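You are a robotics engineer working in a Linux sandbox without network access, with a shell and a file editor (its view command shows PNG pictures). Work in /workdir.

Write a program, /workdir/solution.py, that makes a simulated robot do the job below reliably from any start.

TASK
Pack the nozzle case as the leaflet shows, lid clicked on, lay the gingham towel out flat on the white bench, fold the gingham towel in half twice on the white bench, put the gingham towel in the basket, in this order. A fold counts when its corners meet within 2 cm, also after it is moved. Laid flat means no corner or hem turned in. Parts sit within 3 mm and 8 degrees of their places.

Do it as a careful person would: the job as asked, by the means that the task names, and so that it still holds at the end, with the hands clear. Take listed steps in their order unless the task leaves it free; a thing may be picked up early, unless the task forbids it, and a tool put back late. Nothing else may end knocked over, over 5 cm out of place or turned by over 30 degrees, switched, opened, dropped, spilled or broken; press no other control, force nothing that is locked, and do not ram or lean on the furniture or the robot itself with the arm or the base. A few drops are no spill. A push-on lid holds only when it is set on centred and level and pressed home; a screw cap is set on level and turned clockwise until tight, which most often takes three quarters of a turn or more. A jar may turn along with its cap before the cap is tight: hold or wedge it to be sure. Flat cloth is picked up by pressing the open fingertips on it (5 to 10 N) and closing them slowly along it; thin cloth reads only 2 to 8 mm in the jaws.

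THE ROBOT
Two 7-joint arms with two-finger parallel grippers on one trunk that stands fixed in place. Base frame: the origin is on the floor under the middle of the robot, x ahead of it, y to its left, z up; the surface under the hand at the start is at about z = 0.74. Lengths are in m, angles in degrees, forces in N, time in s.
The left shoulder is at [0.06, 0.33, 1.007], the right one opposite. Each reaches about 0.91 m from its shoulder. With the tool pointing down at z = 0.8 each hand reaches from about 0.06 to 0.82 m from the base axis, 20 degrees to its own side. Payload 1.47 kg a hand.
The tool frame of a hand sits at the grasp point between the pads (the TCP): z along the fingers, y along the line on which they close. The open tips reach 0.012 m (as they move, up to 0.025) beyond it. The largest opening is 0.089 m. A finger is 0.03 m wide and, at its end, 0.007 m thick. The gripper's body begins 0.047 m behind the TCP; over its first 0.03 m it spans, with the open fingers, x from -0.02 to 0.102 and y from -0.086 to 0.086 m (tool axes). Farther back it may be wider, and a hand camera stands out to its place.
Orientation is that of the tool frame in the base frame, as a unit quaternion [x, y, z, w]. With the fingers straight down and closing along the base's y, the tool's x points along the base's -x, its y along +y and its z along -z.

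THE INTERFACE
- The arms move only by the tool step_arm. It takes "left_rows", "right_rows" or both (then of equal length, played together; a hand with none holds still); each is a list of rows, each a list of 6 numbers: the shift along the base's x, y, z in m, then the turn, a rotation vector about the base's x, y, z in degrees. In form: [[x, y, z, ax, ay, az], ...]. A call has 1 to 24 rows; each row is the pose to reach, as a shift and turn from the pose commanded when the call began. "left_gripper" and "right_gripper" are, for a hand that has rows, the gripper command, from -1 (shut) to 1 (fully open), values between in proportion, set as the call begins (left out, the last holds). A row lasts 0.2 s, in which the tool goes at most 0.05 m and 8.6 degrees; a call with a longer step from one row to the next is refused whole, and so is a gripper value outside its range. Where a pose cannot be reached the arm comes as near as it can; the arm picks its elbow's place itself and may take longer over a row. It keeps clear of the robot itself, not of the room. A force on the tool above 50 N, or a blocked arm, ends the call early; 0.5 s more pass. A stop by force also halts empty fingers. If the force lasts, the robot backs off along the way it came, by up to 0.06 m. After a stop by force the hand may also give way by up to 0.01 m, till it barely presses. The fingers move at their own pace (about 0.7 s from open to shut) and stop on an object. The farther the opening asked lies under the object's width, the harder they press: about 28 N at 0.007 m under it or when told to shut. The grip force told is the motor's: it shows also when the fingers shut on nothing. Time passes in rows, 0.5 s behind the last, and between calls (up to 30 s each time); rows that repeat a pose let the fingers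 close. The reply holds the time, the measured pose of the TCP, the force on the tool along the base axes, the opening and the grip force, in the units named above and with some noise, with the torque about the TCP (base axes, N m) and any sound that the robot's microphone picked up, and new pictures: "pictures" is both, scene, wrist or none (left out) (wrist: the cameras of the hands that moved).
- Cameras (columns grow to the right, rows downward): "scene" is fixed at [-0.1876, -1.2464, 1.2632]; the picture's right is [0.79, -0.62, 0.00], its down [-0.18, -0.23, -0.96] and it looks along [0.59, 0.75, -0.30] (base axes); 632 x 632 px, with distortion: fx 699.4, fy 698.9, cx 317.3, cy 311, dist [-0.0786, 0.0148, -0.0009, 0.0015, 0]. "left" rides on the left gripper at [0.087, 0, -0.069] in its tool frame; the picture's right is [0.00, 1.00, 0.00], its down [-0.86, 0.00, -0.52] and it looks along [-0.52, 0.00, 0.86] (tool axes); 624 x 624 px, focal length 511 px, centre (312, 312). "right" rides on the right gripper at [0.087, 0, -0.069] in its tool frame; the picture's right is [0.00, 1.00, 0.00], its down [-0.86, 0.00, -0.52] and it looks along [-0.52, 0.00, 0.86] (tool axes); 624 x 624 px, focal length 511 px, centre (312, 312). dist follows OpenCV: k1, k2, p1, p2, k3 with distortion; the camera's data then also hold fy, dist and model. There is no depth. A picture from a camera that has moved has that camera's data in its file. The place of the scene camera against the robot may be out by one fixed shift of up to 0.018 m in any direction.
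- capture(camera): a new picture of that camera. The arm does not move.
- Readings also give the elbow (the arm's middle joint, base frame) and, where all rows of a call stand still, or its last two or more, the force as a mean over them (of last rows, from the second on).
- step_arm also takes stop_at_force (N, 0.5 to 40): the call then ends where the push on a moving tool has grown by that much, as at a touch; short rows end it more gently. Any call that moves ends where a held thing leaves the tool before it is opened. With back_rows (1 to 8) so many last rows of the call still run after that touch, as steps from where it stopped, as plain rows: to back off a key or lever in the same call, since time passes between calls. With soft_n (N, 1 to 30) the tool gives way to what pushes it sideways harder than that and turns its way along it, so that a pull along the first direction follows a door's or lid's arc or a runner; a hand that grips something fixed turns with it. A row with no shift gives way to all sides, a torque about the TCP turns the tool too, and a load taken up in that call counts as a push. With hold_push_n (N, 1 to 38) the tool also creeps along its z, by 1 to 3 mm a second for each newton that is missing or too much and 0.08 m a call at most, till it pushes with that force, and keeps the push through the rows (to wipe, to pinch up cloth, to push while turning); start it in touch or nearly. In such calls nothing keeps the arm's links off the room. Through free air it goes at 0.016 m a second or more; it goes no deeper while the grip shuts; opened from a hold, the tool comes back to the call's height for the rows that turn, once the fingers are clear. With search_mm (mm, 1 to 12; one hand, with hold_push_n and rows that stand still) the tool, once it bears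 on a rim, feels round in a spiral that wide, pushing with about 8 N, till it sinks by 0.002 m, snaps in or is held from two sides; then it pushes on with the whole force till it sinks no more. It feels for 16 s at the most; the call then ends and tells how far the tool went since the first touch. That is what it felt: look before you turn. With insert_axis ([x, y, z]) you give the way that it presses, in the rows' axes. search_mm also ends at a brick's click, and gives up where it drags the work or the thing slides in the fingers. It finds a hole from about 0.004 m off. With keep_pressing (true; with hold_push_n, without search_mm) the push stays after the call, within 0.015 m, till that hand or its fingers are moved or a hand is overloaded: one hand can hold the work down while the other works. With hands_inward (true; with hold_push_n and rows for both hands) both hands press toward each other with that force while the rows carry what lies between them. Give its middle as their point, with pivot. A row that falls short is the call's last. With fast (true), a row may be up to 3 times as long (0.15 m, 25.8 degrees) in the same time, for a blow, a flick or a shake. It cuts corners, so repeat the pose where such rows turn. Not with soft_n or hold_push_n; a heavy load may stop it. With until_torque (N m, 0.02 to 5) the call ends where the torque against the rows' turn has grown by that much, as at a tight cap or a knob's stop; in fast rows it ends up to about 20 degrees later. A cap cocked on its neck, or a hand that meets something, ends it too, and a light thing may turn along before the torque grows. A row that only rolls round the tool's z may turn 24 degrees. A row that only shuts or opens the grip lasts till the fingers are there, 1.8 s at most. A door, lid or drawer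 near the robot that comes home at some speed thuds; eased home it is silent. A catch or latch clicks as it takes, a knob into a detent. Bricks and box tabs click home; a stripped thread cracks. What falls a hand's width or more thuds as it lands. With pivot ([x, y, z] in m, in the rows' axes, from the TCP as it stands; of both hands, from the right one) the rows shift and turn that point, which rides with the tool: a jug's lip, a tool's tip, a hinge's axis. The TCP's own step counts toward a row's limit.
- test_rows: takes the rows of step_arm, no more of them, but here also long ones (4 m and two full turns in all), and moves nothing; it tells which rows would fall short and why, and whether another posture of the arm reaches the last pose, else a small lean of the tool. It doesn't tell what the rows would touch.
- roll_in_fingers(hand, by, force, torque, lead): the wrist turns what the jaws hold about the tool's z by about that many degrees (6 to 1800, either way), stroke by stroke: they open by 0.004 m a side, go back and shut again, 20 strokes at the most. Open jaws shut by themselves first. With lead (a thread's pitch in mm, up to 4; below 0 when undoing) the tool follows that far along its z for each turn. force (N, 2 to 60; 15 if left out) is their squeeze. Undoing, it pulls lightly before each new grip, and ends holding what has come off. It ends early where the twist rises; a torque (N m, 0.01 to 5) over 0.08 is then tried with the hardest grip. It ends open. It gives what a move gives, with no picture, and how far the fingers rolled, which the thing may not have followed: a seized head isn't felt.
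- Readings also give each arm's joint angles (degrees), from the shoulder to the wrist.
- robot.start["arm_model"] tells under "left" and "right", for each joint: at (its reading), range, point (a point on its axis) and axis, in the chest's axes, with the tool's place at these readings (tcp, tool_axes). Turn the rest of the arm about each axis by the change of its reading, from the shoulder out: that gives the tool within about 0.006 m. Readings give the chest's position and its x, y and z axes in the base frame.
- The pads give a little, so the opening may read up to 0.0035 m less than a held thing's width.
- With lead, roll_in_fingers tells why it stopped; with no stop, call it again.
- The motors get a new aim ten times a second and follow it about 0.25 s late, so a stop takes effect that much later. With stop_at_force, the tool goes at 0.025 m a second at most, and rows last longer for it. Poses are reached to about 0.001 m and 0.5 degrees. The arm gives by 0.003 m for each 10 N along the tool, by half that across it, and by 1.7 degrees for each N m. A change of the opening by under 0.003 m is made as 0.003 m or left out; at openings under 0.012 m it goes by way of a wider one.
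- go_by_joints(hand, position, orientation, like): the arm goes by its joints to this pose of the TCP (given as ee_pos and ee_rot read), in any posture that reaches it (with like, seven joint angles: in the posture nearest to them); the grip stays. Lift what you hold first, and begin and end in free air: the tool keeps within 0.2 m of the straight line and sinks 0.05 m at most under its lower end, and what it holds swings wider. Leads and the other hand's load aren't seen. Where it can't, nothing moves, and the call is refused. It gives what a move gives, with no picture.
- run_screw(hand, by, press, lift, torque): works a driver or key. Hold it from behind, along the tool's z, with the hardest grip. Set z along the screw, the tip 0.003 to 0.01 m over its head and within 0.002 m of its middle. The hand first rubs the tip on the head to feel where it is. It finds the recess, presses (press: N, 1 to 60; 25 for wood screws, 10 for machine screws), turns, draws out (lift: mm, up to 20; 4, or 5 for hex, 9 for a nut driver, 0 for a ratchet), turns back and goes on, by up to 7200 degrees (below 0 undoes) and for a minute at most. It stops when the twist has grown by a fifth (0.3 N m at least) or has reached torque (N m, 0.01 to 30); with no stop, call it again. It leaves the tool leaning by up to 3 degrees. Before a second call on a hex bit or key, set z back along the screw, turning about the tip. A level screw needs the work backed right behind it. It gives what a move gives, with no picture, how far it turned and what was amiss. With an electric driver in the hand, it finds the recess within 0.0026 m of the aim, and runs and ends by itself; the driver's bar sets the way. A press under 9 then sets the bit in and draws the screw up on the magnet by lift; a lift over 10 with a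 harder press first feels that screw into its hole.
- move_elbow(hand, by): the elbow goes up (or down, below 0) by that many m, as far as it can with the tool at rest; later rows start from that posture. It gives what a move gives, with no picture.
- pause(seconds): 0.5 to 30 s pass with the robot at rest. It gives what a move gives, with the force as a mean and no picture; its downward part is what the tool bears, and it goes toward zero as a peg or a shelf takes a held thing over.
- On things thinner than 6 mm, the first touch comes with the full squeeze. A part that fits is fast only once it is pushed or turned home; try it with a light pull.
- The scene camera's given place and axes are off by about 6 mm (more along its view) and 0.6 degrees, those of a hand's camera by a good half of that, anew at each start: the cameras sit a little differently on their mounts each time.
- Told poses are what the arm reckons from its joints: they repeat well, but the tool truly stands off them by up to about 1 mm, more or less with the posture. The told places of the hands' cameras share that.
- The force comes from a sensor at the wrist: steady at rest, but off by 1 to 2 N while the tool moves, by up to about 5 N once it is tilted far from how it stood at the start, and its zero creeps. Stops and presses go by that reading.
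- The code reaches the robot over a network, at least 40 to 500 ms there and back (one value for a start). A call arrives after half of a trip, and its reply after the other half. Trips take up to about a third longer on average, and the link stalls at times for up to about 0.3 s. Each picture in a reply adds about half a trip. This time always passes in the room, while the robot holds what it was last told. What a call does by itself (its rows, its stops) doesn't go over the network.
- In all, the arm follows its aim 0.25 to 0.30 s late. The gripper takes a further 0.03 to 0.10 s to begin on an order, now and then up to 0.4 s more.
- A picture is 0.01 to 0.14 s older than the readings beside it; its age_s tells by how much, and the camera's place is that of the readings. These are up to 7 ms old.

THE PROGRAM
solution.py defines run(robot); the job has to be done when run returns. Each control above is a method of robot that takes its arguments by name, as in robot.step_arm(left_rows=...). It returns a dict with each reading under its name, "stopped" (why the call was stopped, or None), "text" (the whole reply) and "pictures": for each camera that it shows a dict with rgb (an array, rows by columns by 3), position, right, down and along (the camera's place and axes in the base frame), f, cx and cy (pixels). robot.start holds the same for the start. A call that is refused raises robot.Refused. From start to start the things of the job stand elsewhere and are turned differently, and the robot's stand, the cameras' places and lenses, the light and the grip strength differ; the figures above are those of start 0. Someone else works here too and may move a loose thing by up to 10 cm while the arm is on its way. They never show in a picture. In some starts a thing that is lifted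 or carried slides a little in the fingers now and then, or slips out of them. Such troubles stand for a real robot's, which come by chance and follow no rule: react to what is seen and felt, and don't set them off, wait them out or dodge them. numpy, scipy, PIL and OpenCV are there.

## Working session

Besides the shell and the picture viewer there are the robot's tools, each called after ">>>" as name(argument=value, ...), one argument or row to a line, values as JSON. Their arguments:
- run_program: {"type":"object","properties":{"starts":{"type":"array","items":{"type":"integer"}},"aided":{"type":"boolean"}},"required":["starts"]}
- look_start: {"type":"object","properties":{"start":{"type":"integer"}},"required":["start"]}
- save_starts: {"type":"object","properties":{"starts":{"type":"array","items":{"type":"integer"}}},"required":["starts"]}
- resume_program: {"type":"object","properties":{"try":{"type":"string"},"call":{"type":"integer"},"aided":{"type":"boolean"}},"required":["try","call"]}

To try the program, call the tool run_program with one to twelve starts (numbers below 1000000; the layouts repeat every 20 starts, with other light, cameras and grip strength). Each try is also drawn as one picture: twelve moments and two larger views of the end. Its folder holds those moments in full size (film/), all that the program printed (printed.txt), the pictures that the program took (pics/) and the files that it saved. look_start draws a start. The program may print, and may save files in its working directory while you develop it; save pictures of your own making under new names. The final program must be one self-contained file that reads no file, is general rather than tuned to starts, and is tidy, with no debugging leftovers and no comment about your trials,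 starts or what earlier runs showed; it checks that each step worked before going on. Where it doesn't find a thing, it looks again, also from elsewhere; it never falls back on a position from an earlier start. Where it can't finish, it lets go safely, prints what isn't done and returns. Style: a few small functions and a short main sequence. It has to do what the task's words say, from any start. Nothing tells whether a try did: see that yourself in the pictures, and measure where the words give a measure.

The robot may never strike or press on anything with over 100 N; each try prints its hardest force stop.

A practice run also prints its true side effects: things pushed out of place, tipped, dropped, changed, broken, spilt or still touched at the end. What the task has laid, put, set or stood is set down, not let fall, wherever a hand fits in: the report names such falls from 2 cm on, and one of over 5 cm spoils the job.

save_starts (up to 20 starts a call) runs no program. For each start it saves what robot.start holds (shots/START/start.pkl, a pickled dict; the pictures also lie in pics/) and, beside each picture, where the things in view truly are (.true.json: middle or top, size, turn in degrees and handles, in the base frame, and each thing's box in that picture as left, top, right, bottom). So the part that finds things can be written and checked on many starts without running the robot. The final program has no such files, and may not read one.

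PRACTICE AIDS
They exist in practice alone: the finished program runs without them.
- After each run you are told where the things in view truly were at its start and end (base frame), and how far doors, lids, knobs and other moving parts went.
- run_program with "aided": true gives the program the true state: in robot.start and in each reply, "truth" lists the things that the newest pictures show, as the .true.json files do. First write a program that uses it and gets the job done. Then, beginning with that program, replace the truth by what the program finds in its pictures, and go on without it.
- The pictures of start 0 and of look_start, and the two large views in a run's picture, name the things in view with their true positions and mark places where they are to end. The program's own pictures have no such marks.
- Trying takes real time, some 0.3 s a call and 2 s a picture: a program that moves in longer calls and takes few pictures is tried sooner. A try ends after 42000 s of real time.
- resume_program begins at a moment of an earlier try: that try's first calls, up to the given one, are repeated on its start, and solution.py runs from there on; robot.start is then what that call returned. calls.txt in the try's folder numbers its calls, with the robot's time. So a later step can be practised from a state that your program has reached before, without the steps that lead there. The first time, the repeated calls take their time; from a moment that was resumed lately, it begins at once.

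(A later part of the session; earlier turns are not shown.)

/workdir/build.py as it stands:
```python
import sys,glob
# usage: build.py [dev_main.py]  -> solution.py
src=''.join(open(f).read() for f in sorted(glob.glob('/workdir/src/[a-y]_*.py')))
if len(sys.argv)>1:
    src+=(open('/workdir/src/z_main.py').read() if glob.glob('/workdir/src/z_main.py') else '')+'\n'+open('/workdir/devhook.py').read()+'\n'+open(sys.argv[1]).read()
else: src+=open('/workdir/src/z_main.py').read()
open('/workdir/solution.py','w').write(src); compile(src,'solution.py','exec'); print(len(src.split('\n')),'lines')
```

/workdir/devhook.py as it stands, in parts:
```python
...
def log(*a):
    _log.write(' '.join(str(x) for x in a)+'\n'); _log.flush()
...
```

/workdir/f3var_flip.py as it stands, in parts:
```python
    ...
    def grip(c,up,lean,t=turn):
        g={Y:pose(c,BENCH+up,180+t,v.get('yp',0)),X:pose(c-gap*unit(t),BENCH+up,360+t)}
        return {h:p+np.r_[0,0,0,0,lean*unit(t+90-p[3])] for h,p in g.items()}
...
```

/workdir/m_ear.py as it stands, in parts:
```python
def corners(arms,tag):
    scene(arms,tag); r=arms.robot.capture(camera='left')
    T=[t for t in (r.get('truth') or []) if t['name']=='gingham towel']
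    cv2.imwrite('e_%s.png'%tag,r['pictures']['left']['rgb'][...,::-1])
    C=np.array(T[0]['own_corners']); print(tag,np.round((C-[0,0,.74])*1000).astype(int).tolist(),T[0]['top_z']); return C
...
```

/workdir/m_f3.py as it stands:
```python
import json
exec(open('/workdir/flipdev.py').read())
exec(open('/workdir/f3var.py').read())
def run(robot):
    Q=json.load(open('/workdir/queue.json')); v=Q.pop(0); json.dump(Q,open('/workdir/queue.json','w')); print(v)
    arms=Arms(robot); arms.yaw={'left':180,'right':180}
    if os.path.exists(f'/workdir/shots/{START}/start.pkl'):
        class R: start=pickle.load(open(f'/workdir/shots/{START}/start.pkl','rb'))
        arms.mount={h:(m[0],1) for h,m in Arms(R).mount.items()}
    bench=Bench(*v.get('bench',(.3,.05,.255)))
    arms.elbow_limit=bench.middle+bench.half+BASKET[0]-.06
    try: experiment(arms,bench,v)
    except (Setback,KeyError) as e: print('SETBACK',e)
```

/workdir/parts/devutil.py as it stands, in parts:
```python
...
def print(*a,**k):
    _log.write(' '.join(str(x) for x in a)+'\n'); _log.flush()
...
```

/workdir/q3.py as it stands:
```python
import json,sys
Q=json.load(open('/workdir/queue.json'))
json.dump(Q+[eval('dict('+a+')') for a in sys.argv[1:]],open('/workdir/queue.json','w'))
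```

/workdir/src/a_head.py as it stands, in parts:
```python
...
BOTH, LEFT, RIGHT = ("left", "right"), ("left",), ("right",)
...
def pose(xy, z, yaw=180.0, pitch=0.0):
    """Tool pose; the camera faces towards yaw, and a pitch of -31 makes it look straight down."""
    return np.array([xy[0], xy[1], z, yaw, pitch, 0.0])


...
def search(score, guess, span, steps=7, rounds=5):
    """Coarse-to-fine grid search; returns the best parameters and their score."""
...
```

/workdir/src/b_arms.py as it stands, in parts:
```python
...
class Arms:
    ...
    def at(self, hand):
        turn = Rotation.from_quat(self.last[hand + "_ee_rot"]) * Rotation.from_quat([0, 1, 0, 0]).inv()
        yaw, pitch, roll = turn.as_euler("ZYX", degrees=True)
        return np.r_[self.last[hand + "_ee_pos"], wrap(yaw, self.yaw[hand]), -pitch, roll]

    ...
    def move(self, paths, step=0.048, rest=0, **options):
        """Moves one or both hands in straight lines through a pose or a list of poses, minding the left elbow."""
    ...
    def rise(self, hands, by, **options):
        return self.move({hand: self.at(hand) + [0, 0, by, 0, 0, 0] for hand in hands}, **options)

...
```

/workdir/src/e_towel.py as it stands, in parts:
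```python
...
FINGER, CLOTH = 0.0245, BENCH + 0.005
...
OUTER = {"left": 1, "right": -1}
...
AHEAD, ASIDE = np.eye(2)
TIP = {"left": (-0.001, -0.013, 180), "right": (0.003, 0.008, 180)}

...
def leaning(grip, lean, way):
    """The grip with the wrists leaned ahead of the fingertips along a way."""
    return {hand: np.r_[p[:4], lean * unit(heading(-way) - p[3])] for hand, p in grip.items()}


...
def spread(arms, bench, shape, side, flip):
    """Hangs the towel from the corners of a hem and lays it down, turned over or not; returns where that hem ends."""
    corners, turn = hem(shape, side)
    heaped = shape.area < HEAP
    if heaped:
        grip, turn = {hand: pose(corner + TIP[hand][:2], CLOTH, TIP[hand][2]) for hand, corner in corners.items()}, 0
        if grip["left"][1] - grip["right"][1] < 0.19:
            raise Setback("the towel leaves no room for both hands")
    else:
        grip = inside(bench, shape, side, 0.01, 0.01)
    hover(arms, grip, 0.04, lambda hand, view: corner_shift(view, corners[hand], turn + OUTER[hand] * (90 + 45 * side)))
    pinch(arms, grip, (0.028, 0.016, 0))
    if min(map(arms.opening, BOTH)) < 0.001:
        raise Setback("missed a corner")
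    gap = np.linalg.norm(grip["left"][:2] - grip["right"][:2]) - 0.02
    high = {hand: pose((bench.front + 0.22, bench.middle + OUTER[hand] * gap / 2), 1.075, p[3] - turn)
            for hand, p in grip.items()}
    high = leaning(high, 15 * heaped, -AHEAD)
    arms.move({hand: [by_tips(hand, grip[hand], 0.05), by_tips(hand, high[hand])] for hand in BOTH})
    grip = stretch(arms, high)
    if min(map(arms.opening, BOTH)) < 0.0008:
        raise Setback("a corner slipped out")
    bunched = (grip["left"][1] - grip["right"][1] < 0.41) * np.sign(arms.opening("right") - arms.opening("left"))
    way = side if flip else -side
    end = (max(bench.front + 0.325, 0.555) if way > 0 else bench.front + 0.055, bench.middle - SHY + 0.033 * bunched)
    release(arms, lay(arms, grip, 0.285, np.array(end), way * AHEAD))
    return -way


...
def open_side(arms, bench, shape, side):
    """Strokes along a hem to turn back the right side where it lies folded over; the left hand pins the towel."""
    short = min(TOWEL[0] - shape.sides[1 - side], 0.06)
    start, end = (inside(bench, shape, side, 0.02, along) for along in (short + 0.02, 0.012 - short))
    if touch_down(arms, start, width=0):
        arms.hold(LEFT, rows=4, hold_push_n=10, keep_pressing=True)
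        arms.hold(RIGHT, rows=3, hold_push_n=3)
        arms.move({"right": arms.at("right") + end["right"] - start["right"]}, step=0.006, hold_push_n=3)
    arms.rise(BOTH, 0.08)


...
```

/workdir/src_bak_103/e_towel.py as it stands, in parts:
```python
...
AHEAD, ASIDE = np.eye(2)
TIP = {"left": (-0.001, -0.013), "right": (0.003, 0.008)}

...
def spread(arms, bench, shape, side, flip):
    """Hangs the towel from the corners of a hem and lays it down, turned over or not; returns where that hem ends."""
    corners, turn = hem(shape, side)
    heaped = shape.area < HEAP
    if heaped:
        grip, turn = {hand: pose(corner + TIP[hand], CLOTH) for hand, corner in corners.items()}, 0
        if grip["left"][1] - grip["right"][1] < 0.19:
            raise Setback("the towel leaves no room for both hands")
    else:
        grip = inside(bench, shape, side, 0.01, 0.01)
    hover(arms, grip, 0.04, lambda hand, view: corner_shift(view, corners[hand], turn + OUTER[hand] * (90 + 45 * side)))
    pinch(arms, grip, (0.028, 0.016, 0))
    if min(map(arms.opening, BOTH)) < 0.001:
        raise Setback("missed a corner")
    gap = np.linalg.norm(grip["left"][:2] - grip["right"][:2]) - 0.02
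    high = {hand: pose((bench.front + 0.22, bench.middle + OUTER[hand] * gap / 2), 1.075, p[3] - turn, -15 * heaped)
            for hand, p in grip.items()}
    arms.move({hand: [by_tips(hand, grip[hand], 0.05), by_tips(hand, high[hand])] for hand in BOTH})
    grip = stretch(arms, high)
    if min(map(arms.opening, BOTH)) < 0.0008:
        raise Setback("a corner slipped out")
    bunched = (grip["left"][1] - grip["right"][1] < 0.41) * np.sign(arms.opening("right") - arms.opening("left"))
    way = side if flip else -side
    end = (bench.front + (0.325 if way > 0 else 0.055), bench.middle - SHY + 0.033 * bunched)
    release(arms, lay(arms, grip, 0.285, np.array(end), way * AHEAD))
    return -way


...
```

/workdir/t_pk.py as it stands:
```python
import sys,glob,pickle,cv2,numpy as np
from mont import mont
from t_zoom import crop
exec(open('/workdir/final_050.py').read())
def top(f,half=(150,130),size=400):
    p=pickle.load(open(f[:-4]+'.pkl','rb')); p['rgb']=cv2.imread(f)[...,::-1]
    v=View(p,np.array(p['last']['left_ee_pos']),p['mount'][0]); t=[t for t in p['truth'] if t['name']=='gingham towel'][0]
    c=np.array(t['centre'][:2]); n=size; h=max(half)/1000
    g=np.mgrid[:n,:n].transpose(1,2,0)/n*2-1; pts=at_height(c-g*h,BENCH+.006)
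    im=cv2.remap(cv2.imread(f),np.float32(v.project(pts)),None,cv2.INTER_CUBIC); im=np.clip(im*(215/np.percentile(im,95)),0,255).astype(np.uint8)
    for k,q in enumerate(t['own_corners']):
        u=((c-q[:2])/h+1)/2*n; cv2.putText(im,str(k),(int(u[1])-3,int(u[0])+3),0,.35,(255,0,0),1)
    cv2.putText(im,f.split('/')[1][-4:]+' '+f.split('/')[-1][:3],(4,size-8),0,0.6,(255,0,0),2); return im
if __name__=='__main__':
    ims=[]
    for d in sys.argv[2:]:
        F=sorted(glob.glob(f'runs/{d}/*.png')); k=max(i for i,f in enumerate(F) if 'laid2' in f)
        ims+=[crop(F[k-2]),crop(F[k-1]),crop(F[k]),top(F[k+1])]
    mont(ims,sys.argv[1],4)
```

>>> run_program(
  starts=[2404,2407,2411,2415,2504,2507,2511,2515,2604,2607,2611,2615],
  aided=true,
)

```text
start 2404: the program ran to its end; ended at 50 s after 28 calls; force stops 0; side effects: nz towel is still touched; picture: runs/125_start2404/film.png
truly, at the start (base frame, m): nozzle case middle [0.503, -0.43, 0.76], turned -88.0 degrees; large piping nozzle middle [0.416, -0.369, 0.764], turned -88.0 degrees; large piping nozzle middle [0.353, -0.414, 0.764], turned -88.0 degrees; large piping nozzle middle [0.419, -0.455, 0.764], turned -88.0 degrees; large piping nozzle middle [0.356, -0.5, 0.764], turned -88.0 degrees; small piping nozzle middle [0.351, -0.371, 0.759], turned -88.0 degrees; small piping nozzle middle [0.418, -0.412, 0.759], turned -88.0 degrees; small piping nozzle middle [0.354, -0.457, 0.759], turned -88.0 degrees; small piping nozzle middle [0.421, -0.498, 0.759], turned -88.0 degrees; nozzle case lid middle [0.588, -0.427, 0.769], turned -88.0 degrees; gingham towel middle [0.454, -0.077, 0.762], its own corners [[0.441, -0.053, 0.741], [0.523, -0.2, 0.745], [0.374, -0.182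, 0.741], [0.417, 0.093, 0.761]], 21% lying open; white bench top [0.596, -0.055, 0.74], turned -90.0 degrees; basket top [0.484, 0.351, 0.745], turned -87.0 degrees; draining tray middle [0.463, -0.432, 0.744], turned -88.0 degrees; nozzle leaflet middle [0.756, -0.03, 0.873], turned -81.0 degrees
truly, at the end (base frame, m): nozzle case middle [0.503, -0.43, 0.76], turned -88.0 degrees; large piping nozzle middle [0.416, -0.369, 0.764], turned -88.0 degrees; large piping nozzle middle [0.353, -0.414, 0.764], turned -88.0 degrees; large piping nozzle middle [0.419, -0.455, 0.764], turned -88.0 degrees; large piping nozzle middle [0.356, -0.5, 0.764], turned -88.0 degrees; small piping nozzle middle [0.351, -0.371, 0.759], turned -88.0 degrees; small piping nozzle middle [0.418, -0.412, 0.759], turned -88.0 degrees; small piping nozzle middle [0.354, -0.457, 0.759], turned -88.0 degrees; small piping nozzle middle [0.421, -0.498, 0.759], turned -88.0 degrees; nozzle case lid middle [0.588, -0.427, 0.769], turned -88.0 degrees; gingham towel middle [0.452, -0.08, 0.76], its own corners [[0.44, -0.053, 0.741], [0.523, -0.2, 0.744], [0.38, -0.173, 0.741], [0.415, 0.086, 0.755]], 21% lying open; white bench top [0.596, -0.055, 0.74], turned -90.0 degrees; basket middle [0.484, 0.351, 0.762], turned -87.0 degrees; draining tray middle [0.463, -0.432, 0.744], turned -88.0 degrees; nozzle leaflet middle [0.756, -0.03, 0.873], turned -81.0 degrees

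start 2407: the program ran to its end; ended at 49 s after 23 calls; force stops 0; side effects: nz towel is still touched; picture: runs/125_start2407/film.png
truly, at the start (base frame, m): nozzle case middle [0.501, -0.234, 0.76], turned -92.0 degrees; large piping nozzle middle [0.418, -0.167, 0.764], turned -92.0 degrees; large piping nozzle middle [0.352, -0.208, 0.764], turned -92.0 degrees; large piping nozzle middle [0.415, -0.253, 0.764], turned -92.0 degrees; large piping nozzle middle [0.349, -0.294, 0.764], turned -92.0 degrees; small piping nozzle middle [0.353, -0.165, 0.759], turned -92.0 degrees; small piping nozzle middle [0.417, -0.21, 0.759], turned -92.0 degrees; small piping nozzle middle [0.35, -0.251, 0.759], turned -92.0 degrees; small piping nozzle middle [0.414, -0.296, 0.759], turned -92.0 degrees; nozzle case lid middle [0.586, -0.237, 0.769], turned -92.0 degrees; gingham towel middle [0.454, 0.123, 0.762], its own corners [[0.441, 0.147, 0.741], [0.523, 0.0, 0.745], [0.374, 0.018, 0.741], [0.417, 0.293, 0.761]], 21% lying open; white bench top [0.596, 0.145, 0.74], turned -90.0 degrees; basket top [0.471, 0.506, 0.745], turned -98.0 degrees; draining tray middle [0.461, -0.233, 0.744], turned -92.0 degrees
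truly, at the end (base frame, m): nozzle case middle [0.501, -0.234, 0.76], turned -92.0 degrees; large piping nozzle middle [0.352, -0.208, 0.764], turned -92.0 degrees; small piping nozzle middle [0.353, -0.165, 0.759], turned -92.0 degrees; small piping nozzle middle [0.414, -0.296, 0.759], turned -92.0 degrees; nozzle case lid middle [0.586, -0.237, 0.769], turned -92.0 degrees; gingham towel middle [0.452, 0.12, 0.76], its own corners [[0.441, 0.147, 0.741], [0.523, 0.0, 0.744], [0.379, 0.028, 0.741], [0.413, 0.285, 0.759]], 21% lying open; white bench top [0.596, 0.145, 0.74], turned -90.0 degrees; basket top [0.471, 0.506, 0.745], turned -98.0 degrees; basket middle [0.471, 0.506, 0.762], turned -98.0 degrees; draining tray middle [0.461, -0.233, 0.744], turned -92.0 degrees; nozzle leaflet middle [0.778, 0.161, 0.873], turned -90.0 degrees

start 2411: the program ran to its end; ended at 37 s after 24 calls; force stops 0; side effects: nz towel is still touched; picture: runs/125_start2411/film.png
truly, at the start (base frame, m): nozzle case middle [0.501, -0.28, 0.76], turned -90.0 degrees; large piping nozzle middle [0.416, -0.216, 0.764], turned -90.0 degrees; large piping nozzle middle [0.351, -0.259, 0.764], turned -90.0 degrees; large piping nozzle middle [0.416, -0.302, 0.764], turned -90.0 degrees; large piping nozzle middle [0.351, -0.345, 0.764], turned -90.0 degrees; small piping nozzle middle [0.351, -0.216, 0.759], turned -90.0 degrees; small piping nozzle middle [0.416, -0.259, 0.759], turned -90.0 degrees; small piping nozzle middle [0.351, -0.302, 0.759], turned -90.0 degrees; small piping nozzle middle [0.416, -0.345, 0.759], turned -90.0 degrees; nozzle case lid middle [0.586, -0.28, 0.769], turned -90.0 degrees; gingham towel middle [0.454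, 0.073, 0.762], its own corners [[0.441, 0.097, 0.741], [0.523, -0.05, 0.745], [0.374, -0.032, 0.741], [0.417, 0.243, 0.761]], 21% lying open; white bench top [0.596, 0.095, 0.74], turned -90.0 degrees; basket top [0.441, 0.454, 0.745], turned -99.0 degrees; draining tray middle [0.461, -0.28, 0.744], turned -90.0 degrees; nozzle leaflet middle [0.78, 0.11, 0.873], turned -105.0 degrees; basket middle [0.441, 0.454, 0.762], turned -99.0 degrees
truly, at the end (base frame, m): nozzle case middle [0.501, -0.28, 0.76], turned -90.0 degrees; small piping nozzle middle [0.351, -0.216, 0.759], turned -90.0 degrees; small piping nozzle middle [0.416, -0.345, 0.759], turned -90.0 degrees; nozzle case lid middle [0.586, -0.28, 0.769], turned -90.0 degrees; gingham towel middle [0.452, 0.07, 0.76], its own corners [[0.441, 0.097, 0.741], [0.523, -0.05, 0.744], [0.38, -0.022, 0.741], [0.413, 0.235, 0.759]], 21% lying open; white bench top [0.596, 0.095, 0.74], turned -90.0 degrees; basket top [0.441, 0.454, 0.745], turned -99.0 degrees; basket middle [0.441, 0.454, 0.762], turned -99.0 degrees; draining tray middle [0.461, -0.28, 0.744], turned -90.0 degrees; nozzle leaflet middle [0.78, 0.11, 0.873], turned -105.0 degrees

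start 2415: the program ran to its end; ended at 50 s after 26 calls; force stops 0; side effects: nz towel is still touched; picture: runs/125_start2415/film.png
truly, at the start (base frame, m): nozzle case middle [0.501, -0.28, 0.76], turned -90.0 degrees; large piping nozzle middle [0.416, -0.216, 0.764], turned -90.0 degrees; large piping nozzle middle [0.351, -0.259, 0.764], turned -90.0 degrees; large piping nozzle middle [0.416, -0.302, 0.764], turned -90.0 degrees; large piping nozzle middle [0.351, -0.345, 0.764], turned -90.0 degrees; small piping nozzle middle [0.351, -0.216, 0.759], turned -90.0 degrees; small piping nozzle middle [0.416, -0.259, 0.759], turned -90.0 degrees; small piping nozzle middle [0.351, -0.302, 0.759], turned -90.0 degrees; small piping nozzle middle [0.416, -0.345, 0.759], turned -90.0 degrees; nozzle case lid middle [0.586, -0.28, 0.769], turned -90.0 degrees; gingham towel middle [0.454, 0.073, 0.762], its own corners [[0.441, 0.097, 0.741], [0.523, -0.05, 0.745], [0.374, -0.032, 0.741], [0.417, 0.243, 0.761]], 21% lying open; white bench top [0.596, 0.095, 0.74], turned -90.0 degrees; basket top [0.471, 0.496, 0.745], turned -87.0 degrees; draining tray middle [0.461, -0.28, 0.744], turned -90.0 degrees
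truly, at the end (base frame, m): nozzle case middle [0.501, -0.28, 0.76], turned -90.0 degrees; large piping nozzle middle [0.416, -0.216, 0.764], turned -90.0 degrees; large piping nozzle middle [0.351, -0.259, 0.764], turned -90.0 degrees; large piping nozzle middle [0.416, -0.302, 0.764], turned -90.0 degrees; large piping nozzle middle [0.351, -0.345, 0.764], turned -90.0 degrees; small piping nozzle middle [0.351, -0.216, 0.759], turned -90.0 degrees; small piping nozzle middle [0.416, -0.259, 0.759], turned -90.0 degrees; small piping nozzle middle [0.351, -0.302, 0.759], turned -90.0 degrees; small piping nozzle middle [0.416, -0.345, 0.759], turned -90.0 degrees; nozzle case lid middle [0.586, -0.28, 0.769], turned -90.0 degrees; gingham towel middle [0.482, 0.317, 0.845], its own corners [[0.551, 0.349, 0.808], [0.502, 0.223, 0.741], [0.5, 0.176, 0.743], [0.465, 0.336, 1.091]], 13% lying open; white bench top [0.596, 0.095, 0.74], turned -90.0 degrees; basket top [0.471, 0.496, 0.745], turned -87.0 degrees; draining tray middle [0.461, -0.28, 0.744], turned -90.0 degrees; basket middle [0.471, 0.496, 0.762], turned -87.0 degrees

start 2504: the program ran to its end; ended at 61 s after 31 calls; force stops 0; side effects: nz towel is still touched; picture: runs/125_start2504/film.png
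truly, at the start (base frame, m): nozzle case middle [0.503, -0.43, 0.76], turned -88.0 degrees; large piping nozzle middle [0.416, -0.369, 0.764], turned -88.0 degrees; large piping nozzle middle [0.353, -0.414, 0.764], turned -88.0 degrees; large piping nozzle middle [0.419, -0.455, 0.764], turned -88.0 degrees; large piping nozzle middle [0.356, -0.5, 0.764], turned -88.0 degrees; small piping nozzle middle [0.351, -0.371, 0.759], turned -88.0 degrees; small piping nozzle middle [0.418, -0.412, 0.759], turned -88.0 degrees; small piping nozzle middle [0.354, -0.457, 0.759], turned -88.0 degrees; small piping nozzle middle [0.421, -0.498, 0.759], turned -88.0 degrees; nozzle case lid middle [0.588, -0.427, 0.769], turned -88.0 degrees; gingham towel middle [0.454, -0.077, 0.762], its own corners [[0.441, -0.053, 0.741], [0.523, -0.2, 0.745], [0.374, -0.182, 0.741], [0.417, 0.093, 0.761]], 21% lying open; white bench top [0.596, -0.055, 0.74], turned -90.0 degrees; basket top [0.484, 0.351, 0.745], turned -87.0 degrees; draining tray middle [0.463, -0.432, 0.744], turned -88.0 degrees; nozzle leaflet middle [0.756, -0.03, 0.873], turned -81.0 degrees; basket middle [0.484, 0.351, 0.762], turned -87.0 degrees
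truly, at the end (base frame, m): nozzle case middle [0.503, -0.43, 0.76], turned -88.0 degrees; large piping nozzle middle [0.416, -0.369, 0.764], turned -88.0 degrees; large piping nozzle middle [0.353, -0.414, 0.764], turned -88.0 degrees; large piping nozzle middle [0.419, -0.455, 0.764], turned -88.0 degrees; large piping nozzle middle [0.356, -0.5, 0.764], turned -88.0 degrees; small piping nozzle middle [0.351, -0.371, 0.759], turned -88.0 degrees; small piping nozzle middle [0.418, -0.412, 0.759], turned -88.0 degrees; small piping nozzle middle [0.354, -0.457, 0.759], turned -88.0 degrees; small piping nozzle middle [0.421, -0.498, 0.759], turned -88.0 degrees; nozzle case lid middle [0.588, -0.427, 0.769], turned -88.0 degrees; gingham towel middle [0.475, 0.12, 0.841], its own corners [[0.559, 0.139, 0.809], [0.534, 0.034, 0.741], [0.49, 0.007, 0.768], [0.46, 0.138, 1.089]], 14% lying open; white bench top [0.596, -0.055, 0.74], turned -90.0 degrees; draining tray middle [0.463, -0.432, 0.744], turned -88.0 degrees; basket middle [0.484, 0.351, 0.762], turned -87.0 degrees; nozzle leaflet middle [0.756, -0.03, 0.873], turned -81.0 degrees

start 2507: the program ran to its end; ended at 49 s after 27 calls; force stops 0; side effects: nz towel is still touched; picture: runs/125_start2507/film.png
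truly, at the start (base frame, m): nozzle case middle [0.501, -0.234, 0.76], turned -92.0 degrees; large piping nozzle middle [0.418, -0.167, 0.764], turned -92.0 degrees; large piping nozzle middle [0.352, -0.208, 0.764], turned -92.0 degrees; large piping nozzle middle [0.415, -0.253, 0.764], turned -92.0 degrees; large piping nozzle middle [0.349, -0.294, 0.764], turned -92.0 degrees; small piping nozzle middle [0.353, -0.165, 0.759], turned -92.0 degrees; small piping nozzle middle [0.417, -0.21, 0.759], turned -92.0 degrees; small piping nozzle middle [0.35, -0.251, 0.759], turned -92.0 degrees; small piping nozzle middle [0.414, -0.296, 0.759], turned -92.0 degrees; nozzle case lid middle [0.586, -0.237, 0.769], turned -92.0 degrees; gingham towel middle [0.454, 0.123, 0.762], its own corners [[0.441, 0.147, 0.741], [0.523, 0.0, 0.745], [0.374, 0.018, 0.741], [0.417, 0.293, 0.761]], 21% lying open; white bench top [0.596, 0.145, 0.74], turned -90.0 degrees; basket top [0.471, 0.506, 0.745], turned -98.0 degrees; draining tray middle [0.461, -0.233, 0.744], turned -92.0 degrees; nozzle leaflet middle [0.778, 0.161, 0.873], turned -90.0 degrees
truly, at the end (base frame, m): nozzle case middle [0.501, -0.234, 0.76], turned -92.0 degrees; large piping nozzle middle [0.418, -0.167, 0.764], turned -92.0 degrees; large piping nozzle middle [0.352, -0.208, 0.764], turned -92.0 degrees; large piping nozzle middle [0.415, -0.253, 0.764], turned -92.0 degrees; large piping nozzle middle [0.349, -0.294, 0.764], turned -92.0 degrees; small piping nozzle middle [0.353, -0.165, 0.759], turned -92.0 degrees; small piping nozzle middle [0.417, -0.21, 0.759], turned -92.0 degrees; small piping nozzle middle [0.35, -0.251, 0.759], turned -92.0 degrees; small piping nozzle middle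 [0.414, -0.296, 0.759], turned -92.0 degrees; nozzle case lid middle [0.586, -0.237, 0.769], turned -92.0 degrees; gingham towel middle [0.486, 0.336, 0.841], its own corners [[0.536, 0.344, 0.802], [0.487, 0.23, 0.742], [0.526, 0.214, 0.748], [0.467, 0.359, 1.089]], 14% lying open; white bench top [0.596, 0.145, 0.74], turned -90.0 degrees; basket top [0.471, 0.506, 0.745], turned -98.0 degrees; draining tray middle [0.461, -0.233, 0.744], turned -92.0 degrees; basket middle [0.471, 0.506, 0.762], turned -98.0 degrees

start 2511: the program ran to its end; ended at 73 s after 40 calls; force stops 0; side effects: none; picture: runs/125_start2511/film.png
truly, at the start (base frame, m): nozzle case middle [0.501, -0.28, 0.76], turned -90.0 degrees; large piping nozzle middle [0.416, -0.216, 0.764], turned -90.0 degrees; large piping nozzle middle [0.351, -0.259, 0.764], turned -90.0 degrees; large piping nozzle middle [0.416, -0.302, 0.764], turned -90.0 degrees; large piping nozzle middle [0.351, -0.345, 0.764], turned -90.0 degrees; small piping nozzle middle [0.351, -0.216, 0.759], turned -90.0 degrees; small piping nozzle middle [0.416, -0.259, 0.759], turned -90.0 degrees; small piping nozzle middle [0.351, -0.302, 0.759], turned -90.0 degrees; small piping nozzle middle [0.416, -0.345, 0.759], turned -90.0 degrees; nozzle case lid middle [0.586, -0.28, 0.769], turned -90.0 degrees; gingham towel middle [0.454, 0.073, 0.762], its own corners [[0.441, 0.097, 0.741], [0.523, -0.05, 0.745], [0.374, -0.032, 0.741], [0.417, 0.243, 0.761]], 21% lying open; white bench top [0.596, 0.095, 0.74], turned -90.0 degrees; basket top [0.441, 0.454, 0.745], turned -99.0 degrees; draining tray middle [0.461, -0.28, 0.744], turned -90.0 degrees; nozzle leaflet middle [0.78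, 0.11, 0.873], turned -105.0 degrees; basket middle [0.441, 0.454, 0.762], turned -99.0 degrees
truly, at the end (base frame, m): nozzle case middle [0.501, -0.28, 0.76], turned -90.0 degrees; large piping nozzle middle [0.416, -0.216, 0.764], turned -90.0 degrees; large piping nozzle middle [0.351, -0.259, 0.764], turned -90.0 degrees; large piping nozzle middle [0.416, -0.302, 0.764], turned -90.0 degrees; large piping nozzle middle [0.351, -0.345, 0.764], turned -90.0 degrees; small piping nozzle middle [0.351, -0.216, 0.759], turned -90.0 degrees; small piping nozzle middle [0.416, -0.259, 0.759], turned -90.0 degrees; small piping nozzle middle [0.351, -0.302, 0.759], turned -90.0 degrees; small piping nozzle middle [0.416, -0.345, 0.759], turned -90.0 degrees; nozzle case lid middle [0.586, -0.28, 0.769], turned -90.0 degrees; gingham towel middle [0.453, 0.062, 0.741], its own corners [[0.314, 0.309, 0.741], [0.288, -0.159, 0.741], [0.593, -0.181, 0.749], [0.625, 0.283, 0.754]], 98% lying open; white bench top [0.596, 0.095, 0.74], turned -90.0 degrees; basket top [0.441, 0.454, 0.745], turned -99.0 degrees; draining tray middle [0.461, -0.28, 0.744], turned -90.0 degrees; basket middle [0.441, 0.454, 0.762], turned -99.0 degrees; nozzle leaflet middle [0.78, 0.11, 0.873], turned -105.0 degrees

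start 2515: the program ran to its end; ended at 64 s after 38 calls; force stops 0; side effects: none; picture: runs/125_start2515/film.png
truly, at the start (base frame, m): nozzle case middle [0.501, -0.28, 0.76], turned -90.0 degrees; large piping nozzle middle [0.416, -0.216, 0.764], turned -90.0 degrees; large piping nozzle middle [0.351, -0.259, 0.764], turned -90.0 degrees; large piping nozzle middle [0.416, -0.302, 0.764], turned -90.0 degrees; large piping nozzle middle [0.351, -0.345, 0.764], turned -90.0 degrees; small piping nozzle middle [0.351, -0.216, 0.759], turned -90.0 degrees; small piping nozzle middle [0.416, -0.259, 0.759], turned -90.0 degrees; small piping nozzle middle [0.351, -0.302, 0.759], turned -90.0 degrees; small piping nozzle middle [0.416, -0.345, 0.759], turned -90.0 degrees; nozzle case lid middle [0.586, -0.28, 0.769], turned -90.0 degrees; gingham towel middle [0.454, 0.073, 0.762], its own corners [[0.441, 0.097, 0.741], [0.523, -0.05, 0.745], [0.374, -0.032, 0.741], [0.417, 0.243, 0.761]], 21% lying open; white bench top [0.596, 0.095, 0.74], turned -90.0 degrees; draining tray middle [0.461, -0.28, 0.744], turned -90.0 degrees; nozzle leaflet middle [0.813, 0.062, 0.873], turned -88.0 degrees
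truly, at the end (base frame, m): nozzle case middle [0.501, -0.28, 0.76], turned -90.0 degrees; large piping nozzle middle [0.416, -0.216, 0.764], turned -90.0 degrees; large piping nozzle middle [0.351, -0.259, 0.764], turned -90.0 degrees; large piping nozzle middle [0.416, -0.302, 0.764], turned -90.0 degrees; large piping nozzle middle [0.351, -0.345, 0.764], turned -90.0 degrees; small piping nozzle middle [0.351, -0.216, 0.759], turned -90.0 degrees; small piping nozzle middle [0.416, -0.259, 0.759], turned -90.0 degrees; small piping nozzle middle [0.351, -0.302, 0.759], turned -90.0 degrees; small piping nozzle middle [0.416, -0.345, 0.759], turned -90.0 degrees; nozzle case lid middle [0.586, -0.28, 0.769], turned -90.0 degrees; gingham towel middle [0.455, 0.094, 0.741], its own corners [[0.314, 0.339, 0.741], [0.292, -0.129, 0.744], [0.599, -0.147, 0.752], [0.624, 0.315, 0.755]], 98% lying open; white bench top [0.596, 0.095, 0.74], turned -90.0 degrees; draining tray middle [0.461, -0.28, 0.744], turned -90.0 degrees; basket middle [0.471, 0.496, 0.762], turned -87.0 degrees; nozzle leaflet middle [0.813, 0.062, 0.873], turned -88.0 degrees; purple t-shirt middle [0.784, 0.48, 0.776], its own corners (two of the hem, then the upper outer ends) [[0.785, 0.401, 0.745], [0.781, 0.473, 0.745], [0.886, 0.523, 0.745], [0.705, 0.43, 0.745]], the middle of its top edge [0.813, 0.563, 0.749], 20% lying open

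start 2604: the program ran to its end; ended at 35 s after 26 calls; force stops 0; side effects: nz towel is still touched; picture: runs/125_start2604/film.png
truly, at the start (base frame, m): nozzle case middle [0.503, -0.43, 0.76], turned -88.0 degrees; large piping nozzle middle [0.416, -0.369, 0.764], turned -88.0 degrees; large piping nozzle middle [0.353, -0.414, 0.764], turned -88.0 degrees; large piping nozzle middle [0.419, -0.455, 0.764], turned -88.0 degrees; large piping nozzle middle [0.356, -0.5, 0.764], turned -88.0 degrees; small piping nozzle middle [0.351, -0.371, 0.759], turned -88.0 degrees; small piping nozzle middle [0.418, -0.412, 0.759], turned -88.0 degrees; small piping nozzle middle [0.354, -0.457, 0.759], turned -88.0 degrees; small piping nozzle middle [0.421, -0.498, 0.759], turned -88.0 degrees; nozzle case lid middle [0.588, -0.427, 0.769], turned -88.0 degrees; gingham towel middle [0.454, -0.077, 0.762], its own corners [[0.441, -0.052, 0.741], [0.523, -0.2, 0.745], [0.374, -0.182, 0.741], [0.417, 0.093, 0.761]], 21% lying open; white bench top [0.596, -0.055, 0.74], turned -90.0 degrees; basket top [0.484, 0.351, 0.745], turned -87.0 degrees; draining tray middle [0.463, -0.432, 0.744], turned -88.0 degrees; nozzle leaflet middle [0.756, -0.03, 0.873], turned -81.0 degrees
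truly, at the end (base frame, m): nozzle case middle [0.503, -0.43, 0.76], turned -88.0 degrees; large piping nozzle middle [0.416, -0.369, 0.764], turned -88.0 degrees; large piping nozzle middle [0.353, -0.414, 0.764], turned -88.0 degrees; large piping nozzle middle [0.419, -0.455, 0.764], turned -88.0 degrees; large piping nozzle middle [0.356, -0.5, 0.764], turned -88.0 degrees; small piping nozzle middle [0.351, -0.371, 0.759], turned -88.0 degrees; small piping nozzle middle [0.418, -0.412, 0.759], turned -88.0 degrees; small piping nozzle middle [0.354, -0.457, 0.759], turned -88.0 degrees; small piping nozzle middle [0.421, -0.498, 0.759], turned -88.0 degrees; nozzle case lid middle [0.588, -0.427, 0.769], turned -88.0 degrees; gingham towel middle [0.452, -0.08, 0.76], its own corners [[0.441, -0.053, 0.741], [0.523, -0.2, 0.744], [0.38, -0.172, 0.741], [0.413, 0.086, 0.755]], 21% lying open; white bench top [0.596, -0.055, 0.74], turned -90.0 degrees; basket middle [0.484, 0.351, 0.762], turned -87.0 degrees; draining tray middle [0.463, -0.432, 0.744], turned -88.0 degrees; nozzle leaflet middle [0.756, -0.03, 0.873], turned -81.0 degrees

start 2607: the program ran to its end; ended at 36 s after 24 calls; force stops 0; side effects: nz towel is still touched; picture: runs/125_start2607/film.png
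truly, at the start (base frame, m): nozzle case middle [0.501, -0.234, 0.76], turned -92.0 degrees; large piping nozzle middle [0.418, -0.167, 0.764], turned -92.0 degrees; large piping nozzle middle [0.352, -0.208, 0.764], turned -92.0 degrees; large piping nozzle middle [0.415, -0.253, 0.764], turned -92.0 degrees; large piping nozzle middle [0.349, -0.294, 0.764], turned -92.0 degrees; small piping nozzle middle [0.353, -0.165, 0.759], turned -92.0 degrees; small piping nozzle middle [0.417, -0.21, 0.759], turned -92.0 degrees; small piping nozzle middle [0.35, -0.251, 0.759], turned -92.0 degrees; small piping nozzle middle [0.414, -0.296, 0.759], turned -92.0 degrees; nozzle case lid middle [0.586, -0.237, 0.769], turned -92.0 degrees; gingham towel middle [0.454, 0.123, 0.762], its own corners [[0.441, 0.147, 0.741], [0.523, 0.0, 0.745], [0.374, 0.018, 0.741], [0.417, 0.293, 0.761]], 21% lying open; white bench top [0.596, 0.145, 0.74], turned -90.0 degrees; basket top [0.471, 0.506, 0.745], turned -98.0 degrees; draining tray middle [0.461, -0.233, 0.744], turned -92.0 degrees; nozzle leaflet middle [0.778, 0.161, 0.873], turned -90.0 degrees
truly, at the end (base frame, m): nozzle case middle [0.501, -0.234, 0.76], turned -92.0 degrees; large piping nozzle middle [0.418, -0.167, 0.764], turned -92.0 degrees; large piping nozzle middle [0.352, -0.208, 0.764], turned -92.0 degrees; large piping nozzle middle [0.415, -0.253, 0.764], turned -92.0 degrees; large piping nozzle middle [0.349, -0.294, 0.764], turned -92.0 degrees; small piping nozzle middle [0.353, -0.165, 0.759], turned -92.0 degrees; small piping nozzle middle [0.417, -0.21, 0.759], turned -92.0 degrees; small piping nozzle middle [0.35, -0.251, 0.759], turned -92.0 degrees; small piping nozzle middle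 [0.414, -0.296, 0.759], turned -92.0 degrees; nozzle case lid middle [0.586, -0.237, 0.769], turned -92.0 degrees; gingham towel middle [0.452, 0.12, 0.76], its own corners [[0.44, 0.147, 0.741], [0.523, 0.0, 0.744], [0.379, 0.028, 0.741], [0.413, 0.286, 0.759]], 21% lying open; white bench top [0.596, 0.145, 0.74], turned -90.0 degrees; basket middle [0.471, 0.506, 0.762], turned -98.0 degrees; draining tray middle [0.461, -0.233, 0.744], turned -92.0 degrees; nozzle leaflet middle [0.778, 0.161, 0.873], turned -90.0 degrees

start 2611: the program ran to its end; ended at 37 s after 23 calls; force stops 0; side effects: nz towel is still touched; picture: runs/125_start2611/film.png
truly, at the start (base frame, m): nozzle case middle [0.501, -0.28, 0.76], turned -90.0 degrees; large piping nozzle middle [0.416, -0.216, 0.764], turned -90.0 degrees; large piping nozzle middle [0.351, -0.259, 0.764], turned -90.0 degrees; large piping nozzle middle [0.416, -0.302, 0.764], turned -90.0 degrees; large piping nozzle middle [0.351, -0.345, 0.764], turned -90.0 degrees; small piping nozzle middle [0.351, -0.216, 0.759], turned -90.0 degrees; small piping nozzle middle [0.416, -0.259, 0.759], turned -90.0 degrees; small piping nozzle middle [0.351, -0.302, 0.759], turned -90.0 degrees; small piping nozzle middle [0.416, -0.345, 0.759], turned -90.0 degrees; nozzle case lid middle [0.586, -0.28, 0.769], turned -90.0 degrees; gingham towel middle [0.454, 0.073, 0.762], its own corners [[0.441, 0.097, 0.741], [0.523, -0.05, 0.745], [0.374, -0.032, 0.741], [0.417, 0.243, 0.761]], 21% lying open; white bench top [0.596, 0.095, 0.74], turned -90.0 degrees; basket top [0.441, 0.454, 0.745], turned -99.0 degrees; draining tray middle [0.461, -0.28, 0.744], turned -90.0 degrees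; nozzle leaflet middle [0.78, 0.11, 0.873], turned -105.0 degrees; basket middle [0.441, 0.454, 0.762], turned -99.0 degrees
truly, at the end (base frame, m): nozzle case middle [0.501, -0.28, 0.76], turned -90.0 degrees; large piping nozzle middle [0.416, -0.216, 0.764], turned -90.0 degrees; large piping nozzle middle [0.351, -0.259, 0.764], turned -90.0 degrees; large piping nozzle middle [0.416, -0.302, 0.764], turned -90.0 degrees; large piping nozzle middle [0.351, -0.345, 0.764], turned -90.0 degrees; small piping nozzle middle [0.351, -0.216, 0.759], turned -90.0 degrees; small piping nozzle middle [0.416, -0.259, 0.759], turned -90.0 degrees; small piping nozzle middle [0.351, -0.302, 0.759], turned -90.0 degrees; small piping nozzle middle [0.416, -0.345, 0.759], turned -90.0 degrees; gingham towel middle [0.452, 0.07, 0.76], its own corners [[0.441, 0.097, 0.741], [0.523, -0.05, 0.744], [0.379, -0.022, 0.741], [0.414, 0.235, 0.755]], 21% lying open; white bench top [0.596, 0.095, 0.74], turned -90.0 degrees; basket top [0.441, 0.454, 0.745], turned -99.0 degrees; basket middle [0.441, 0.454, 0.762], turned -99.0 degrees; draining tray middle [0.461, -0.28, 0.744], turned -90.0 degrees; nozzle leaflet middle [0.78, 0.11, 0.873], turned -105.0 degrees

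start 2615: the program ran to its end; ended at 34 s after 23 calls; force stops 0; side effects: nz towel is still touched; picture: runs/125_start2615/film.png
truly, at the start (base frame, m): nozzle case middle [0.501, -0.28, 0.76], turned -90.0 degrees; large piping nozzle middle [0.416, -0.216, 0.764], turned -90.0 degrees; large piping nozzle middle [0.351, -0.259, 0.764], turned -90.0 degrees; large piping nozzle middle [0.416, -0.302, 0.764], turned -90.0 degrees; large piping nozzle middle [0.351, -0.345, 0.764], turned -90.0 degrees; small piping nozzle middle [0.351, -0.216, 0.759], turned -90.0 degrees; small piping nozzle middle [0.416, -0.259, 0.759], turned -90.0 degrees; small piping nozzle middle [0.351, -0.302, 0.759], turned -90.0 degrees; small piping nozzle middle [0.416, -0.345, 0.759], turned -90.0 degrees; nozzle case lid middle [0.586, -0.28, 0.769], turned -90.0 degrees; gingham towel middle [0.454, 0.073, 0.762], its own corners [[0.441, 0.097, 0.741], [0.523, -0.05, 0.745], [0.374, -0.032, 0.741], [0.417, 0.243, 0.761]], 21% lying open; white bench top [0.596, 0.095, 0.74], turned -90.0 degrees; basket top [0.471, 0.496, 0.745], turned -87.0 degrees; draining tray middle [0.461, -0.28, 0.744], turned -90.0 degrees; nozzle leaflet middle [0.813, 0.062, 0.873], turned -88.0 degrees; basket middle [0.471, 0.496, 0.762], turned -87.0 degrees
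truly, at the end (base frame, m): nozzle case middle [0.501, -0.28, 0.76], turned -90.0 degrees; large piping nozzle middle [0.416, -0.302, 0.764], turned -90.0 degrees; small piping nozzle middle [0.416, -0.259, 0.759], turned -90.0 degrees; nozzle case lid middle [0.586, -0.28, 0.769], turned -90.0 degrees; gingham towel middle [0.451, 0.069, 0.76], its own corners [[0.441, 0.097, 0.741], [0.523, -0.05, 0.745], [0.379, -0.052, 0.741], [0.415, 0.235, 0.756]], 22% lying open; white bench top [0.596, 0.095, 0.74], turned -90.0 degrees; basket top [0.471, 0.496, 0.745], turned -87.0 degrees; basket middle [0.471, 0.496, 0.762], turned -87.0 degrees; draining tray middle [0.461, -0.28, 0.744], turned -90.0 degrees; nozzle leaflet middle [0.813, 0.062, 0.873], turned -88.0 degrees; purple t-shirt middle [0.784, 0.48, 0.776], its own corners (two of the hem, then the upper outer ends) [[0.785, 0.401, 0.745], [0.781, 0.473, 0.745], [0.886, 0.523, 0.745], [0.705, 0.43, 0.745]], the middle of its top edge [0.813, 0.563, 0.749], 20% lying open
```

```bash
cd /workdir; for d in runs/125_*; do echo -n "${d: -4} "; grep RESULT $d/log.txt | cut -c8-100 | tr '\n' ' '; python3 - $d <<'E'
import sys,re,numpy as np
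C=None;n=0
for l in open(sys.argv[1]+'/log.txt'):
    if 'TRUE towel' in l and not n: C=np.array(eval(l.split('towel')[1].split('top')[0]))
    if 'hold_push_n' in l and n<4:
        m=re.search(r'r\[(.*?)\]y(-?\d+) F\[(.*?)\] o([\d.]+)',l); n+=1
        if n==1: print(((np.array(eval(m[1]))-C[2])*1000).round(1)[:2],end=' ')
        if n==4: print(m[4])
E
done
```

```text
2404 (-0.004, 0.005, 180) missed a corner [ 1.4 11.1] 0.0
2407 (-0.004, 0.005, 180) missed a corner [-0.7 11.1] 0.8
2411 (-0.004, 0.005, 180) missed a corner [ 2.2 10.7] 0.9
2415 (-0.004, 0.005, 180) gap 480 o 1.5>0.0 a corner slipped out [ 1.9 11.1] 1.5
2504 (-0.002, 0.007, 180) gap 382 o 2.7>0.0 a corner slipped out [ 4.1 11.6] 3.2
2507 (-0.002, 0.007, 180) stopped in row 13 (right hand): the held thing left the tool [ 3.1 12.7] 2.0
2511 (-0.002, 0.007, 180) gap 434 o 1.7>1.7 [467. 303. 470. 315.] [2. 6. 6. 2.] 0.98 [ 4.  14.3] 4.3
2515 (-0.002, 0.007, 180) gap 447 o 0.8>0.8 [467. 305. 467. 314.] [2. 4. 5. 1.] 0.98 [ 2.3 12.4] 1.3
2604 (-0.006, 0.004, 180) missed a corner [ 0.1 11. ] 0.8
2607 (-0.006, 0.004, 180) missed a corner [-1.4 10.3] 0.0
2611 (-0.006, 0.004, 180) missed a corner [-1.  11.3] 0.8
2615 (-0.006, 0.004, 180) missed a corner [-1.8  8.9] 0.0
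```

```bash
cd /workdir && python3 - <<'E'
s=open('src/e_towel.py').read()
s=s.replace('''{hand: pose(corner + TIP[hand][:2], CLOTH, TIP[hand][2]) for hand, corner in corners.items()}, 0''','''{hand: pose(corner + TIP[hand], CLOTH) for hand, corner in corners.items()}, 0''')
s=s.replace('''TIP = {"left": (-0.001, -0.013, 180), "right": (0.003, 0.008, 180)}''','''TIP = {"left": (-0.001, -0.013), "right": (0.003, 0.008)}''')
s=s.replace('''    high = {hand: pose((bench.front + 0.22, bench.middle + OUTER[hand] * gap / 2), 1.075, p[3] - turn)
            for hand, p in grip.items()}
    high = leaning(high, 15 * heaped, -AHEAD)
''','''    high = {hand: pose((bench.front + 0.22, bench.middle + OUTER[hand] * gap / 2), 1.075, p[3] - turn, -15 * heaped)
            for hand, p in grip.items()}
''')
open('src/e_towel.py','w').write(s)
E
grep STATE runs/112_start1806/log.txt | cut -c7- | awk '{printf "%d %s; ", NR, $0}' ; python3 - <<'E'
import glob,cv2,numpy as np,sys
sys.argv=['x']
from t_pk import top
F=sorted(glob.glob('runs/112_start1806/[0-9]*_left_overview.png')); print(len(F))
S=[l for l in open('runs/112_start1806/log.txt') if l.startswith('STATE')]; off=len(F)-len(S)
I=[i for i,l in enumerate(S) if 'spread' in l][:8]
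ims=[top(F[i+off],(270,270),300) for i in I]
cv2.imwrite('v/a.png',np.vstack([np.hstack(ims[:4]),np.hstack(ims[4:])]))
E
```

```text
1 start [280, 154, 316, 30] [12, 15, 8, 17] 0.213; 2 spreadf1 [446, 281, 410, 275] [4, 2, 4, 20] 0.804; 3 wiped [452, 272, 409, 273] [2, 3, 10, 21] 0.816; 4 spreadn1 [447, 313, 402, 313] [3, 2, 9, 2] 0.893; 5 wiped [445, 316, 430, 314] [2, 4, 3, 2] 0.922; 6 wiped [443, 315, 430, 314] [2, 4, 2, 2] 0.923; 7 spreadn-1 [448, 306, 422, 307] [2, 2, 6, 6] 0.911; 8 wiped [440, 308, 431, 312] [2, 4, 4, 3] 0.913; 9 spreadn1 [437, 312, 429, 305] [9, 4, 3, 2] 0.914; 10 wiped [444, 316, 433, 310] [6, 2, 1, 3] 0.924; 11 spreadf1 [418, 285, 443, 287] [6, 6, 5, 1] 0.816; 12 wiped [427, 284, 444, 286] [5, 6, 5, 1] 0.823; 13 spreadn1 [416, 310, 446, 307] [9, 7, 4, 4] 0.921; 14 wiped [414, 321, 441, 313] [5, 1, 2, 4] 0.920; 15 spreadf1 [472, 308, 458, 312] [5, 3, 4, 8] 0.992; 16 wiped [473, 312, 460, 309] [5, 2, 4, 7] 0.996; 17 wiped [474, 310, 459, 309] [5, 3, 4, 7] 0.994; 18 spreadn1 [481, 292, 471, 297] [3, 7, 6, 6] 0.987; 19 wiped [474, 294, 473, 311] [7, 10, 6, 5] 1.005; 22
```

View /workdir/v/a.png

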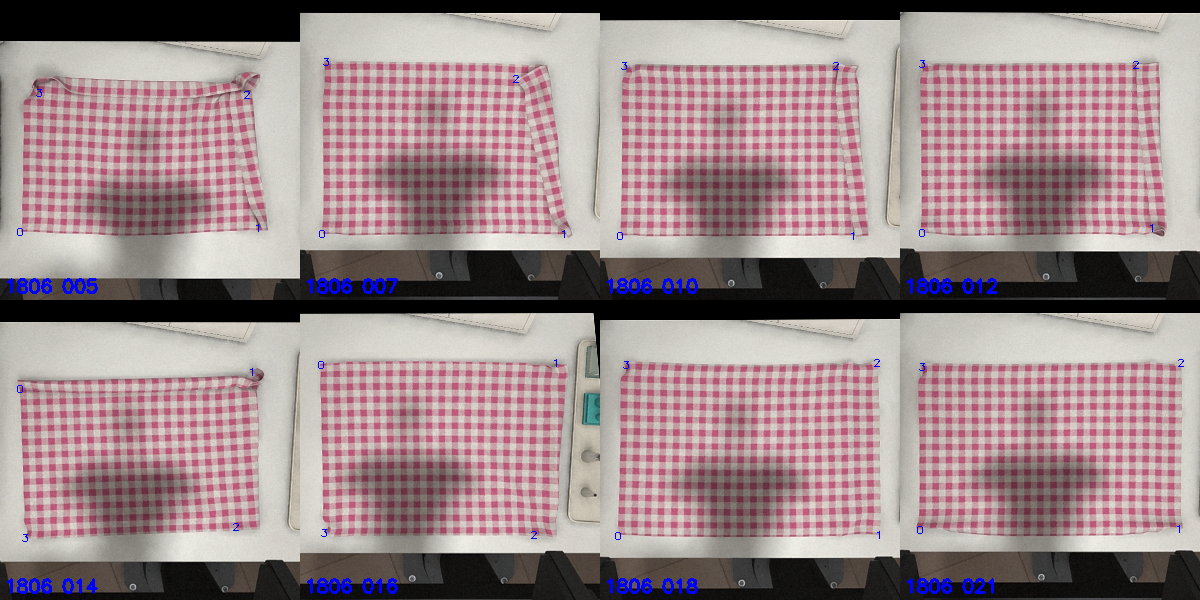

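```bash
cd /workdir && python3 - <<'E'
s=open('src/e_towel.py').read()
s=s.replace('''        arms.move({"right": arms.at("right") + end["right"] - start["right"]}, step=0.006, hold_push_n=3)
    arms.rise(BOTH, 0.08)
''','''        stroke = {"right": arms.at("right") + end["right"] - start["right"]}
        arms.move(stroke, step=0.005, hold_push_n=3, stop_at_force=6)
    arms.rise(BOTH, 0.08, width=0.012)
''')
open('src/e_towel.py','w').write(s)
E
python3 build.py m_f3.py; echo '[]' > queue.json; python3 q3.py "bench=(0.248,0.171,0.269),smooth=[1],again=1"
```

```text
1321 lines
```

>>> resume_program(
  try="112_start1806",
  call=42,
  aided=true,
)

```text
start 1806: the program ran to its end; ended at 261 s after 87 calls; force stops 0; side effects: none; picture: runs/126_start1806/film.png
truly, at the start (base frame, m): nozzle case middle [0.503, -0.208, 0.76], turned -94.0 degrees; large piping nozzle middle [0.423, -0.138, 0.764], turned -94.0 degrees; large piping nozzle middle [0.355, -0.177, 0.764], turned -94.0 degrees; large piping nozzle middle [0.417, -0.224, 0.764], turned -94.0 degrees; large piping nozzle middle [0.35, -0.263, 0.764], turned -94.0 degrees; small piping nozzle middle [0.358, -0.134, 0.759], turned -94.0 degrees; small piping nozzle middle [0.42, -0.181, 0.759], turned -94.0 degrees; small piping nozzle middle [0.352, -0.22, 0.759], turned -94.0 degrees; small piping nozzle middle [0.415, -0.267, 0.759], turned -94.0 degrees; nozzle case lid middle [0.588, -0.213, 0.769], turned -94.0 degrees; gingham towel middle [0.454, 0.123, 0.762], its own corners [[0.441, 0.147, 0.741], [0.523, 0.0, 0.745], [0.374, 0.018, 0.741], [0.417, 0.293, 0.761]], 21% lying open; white bench top [0.596, 0.145, 0.74], turned -90.0 degrees; basket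 top [0.476, 0.564, 0.745], turned -90.0 degrees; draining tray middle [0.464, -0.205, 0.744], turned -94.0 degrees
truly, at the end (base frame, m): nozzle case middle [0.503, -0.208, 0.76], turned -94.0 degrees; large piping nozzle middle [0.423, -0.138, 0.764], turned -94.0 degrees; large piping nozzle middle [0.355, -0.177, 0.764], turned -94.0 degrees; large piping nozzle middle [0.417, -0.224, 0.764], turned -94.0 degrees; large piping nozzle middle [0.35, -0.263, 0.764], turned -94.0 degrees; small piping nozzle middle [0.358, -0.134, 0.759], turned -94.0 degrees; small piping nozzle middle [0.42, -0.181, 0.759], turned -94.0 degrees; small piping nozzle middle [0.352, -0.22, 0.759], turned -94.0 degrees; small piping nozzle middle [0.415, -0.267, 0.759], turned -94.0 degrees; nozzle case lid middle [0.588, -0.213, 0.769], turned -94.0 degrees; gingham towel middle [0.435, 0.142, 0.741], its own corners [[0.277, 0.377, 0.741], [0.278, -0.092, 0.741], [0.594, -0.095, 0.746], [0.588, 0.379, 0.748]], 98% lying open; white bench top [0.596, 0.145, 0.74], turned -90.0 degrees; draining tray middle [0.464, -0.205, 0.744], turned -94.0 degrees; basket middle [0.476, 0.564, 0.762], turned -90.0 degrees; nozzle leaflet middle [0.773, 0.165, 0.873], turned -100.0 degrees
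{'bench': [0.248, 0.171, 0.269], 'smooth': [1], 'again': 1}
open 1 [447. 271. 412. 277.] [398. -49. -33. 379.]
[446. 269. 409. 274.] [ 2.  2.  8. 21.] [384. -62. -39. 370.]
open 1 [443. 312. 425. 313.] [384. -59. -41. 384.]
open -1 [442. 316. 423. 311.] [382. -60. -39. 384.]
[467. 311. 478. 311.] [4. 5. 3. 2.] 1.0064949437676156
```

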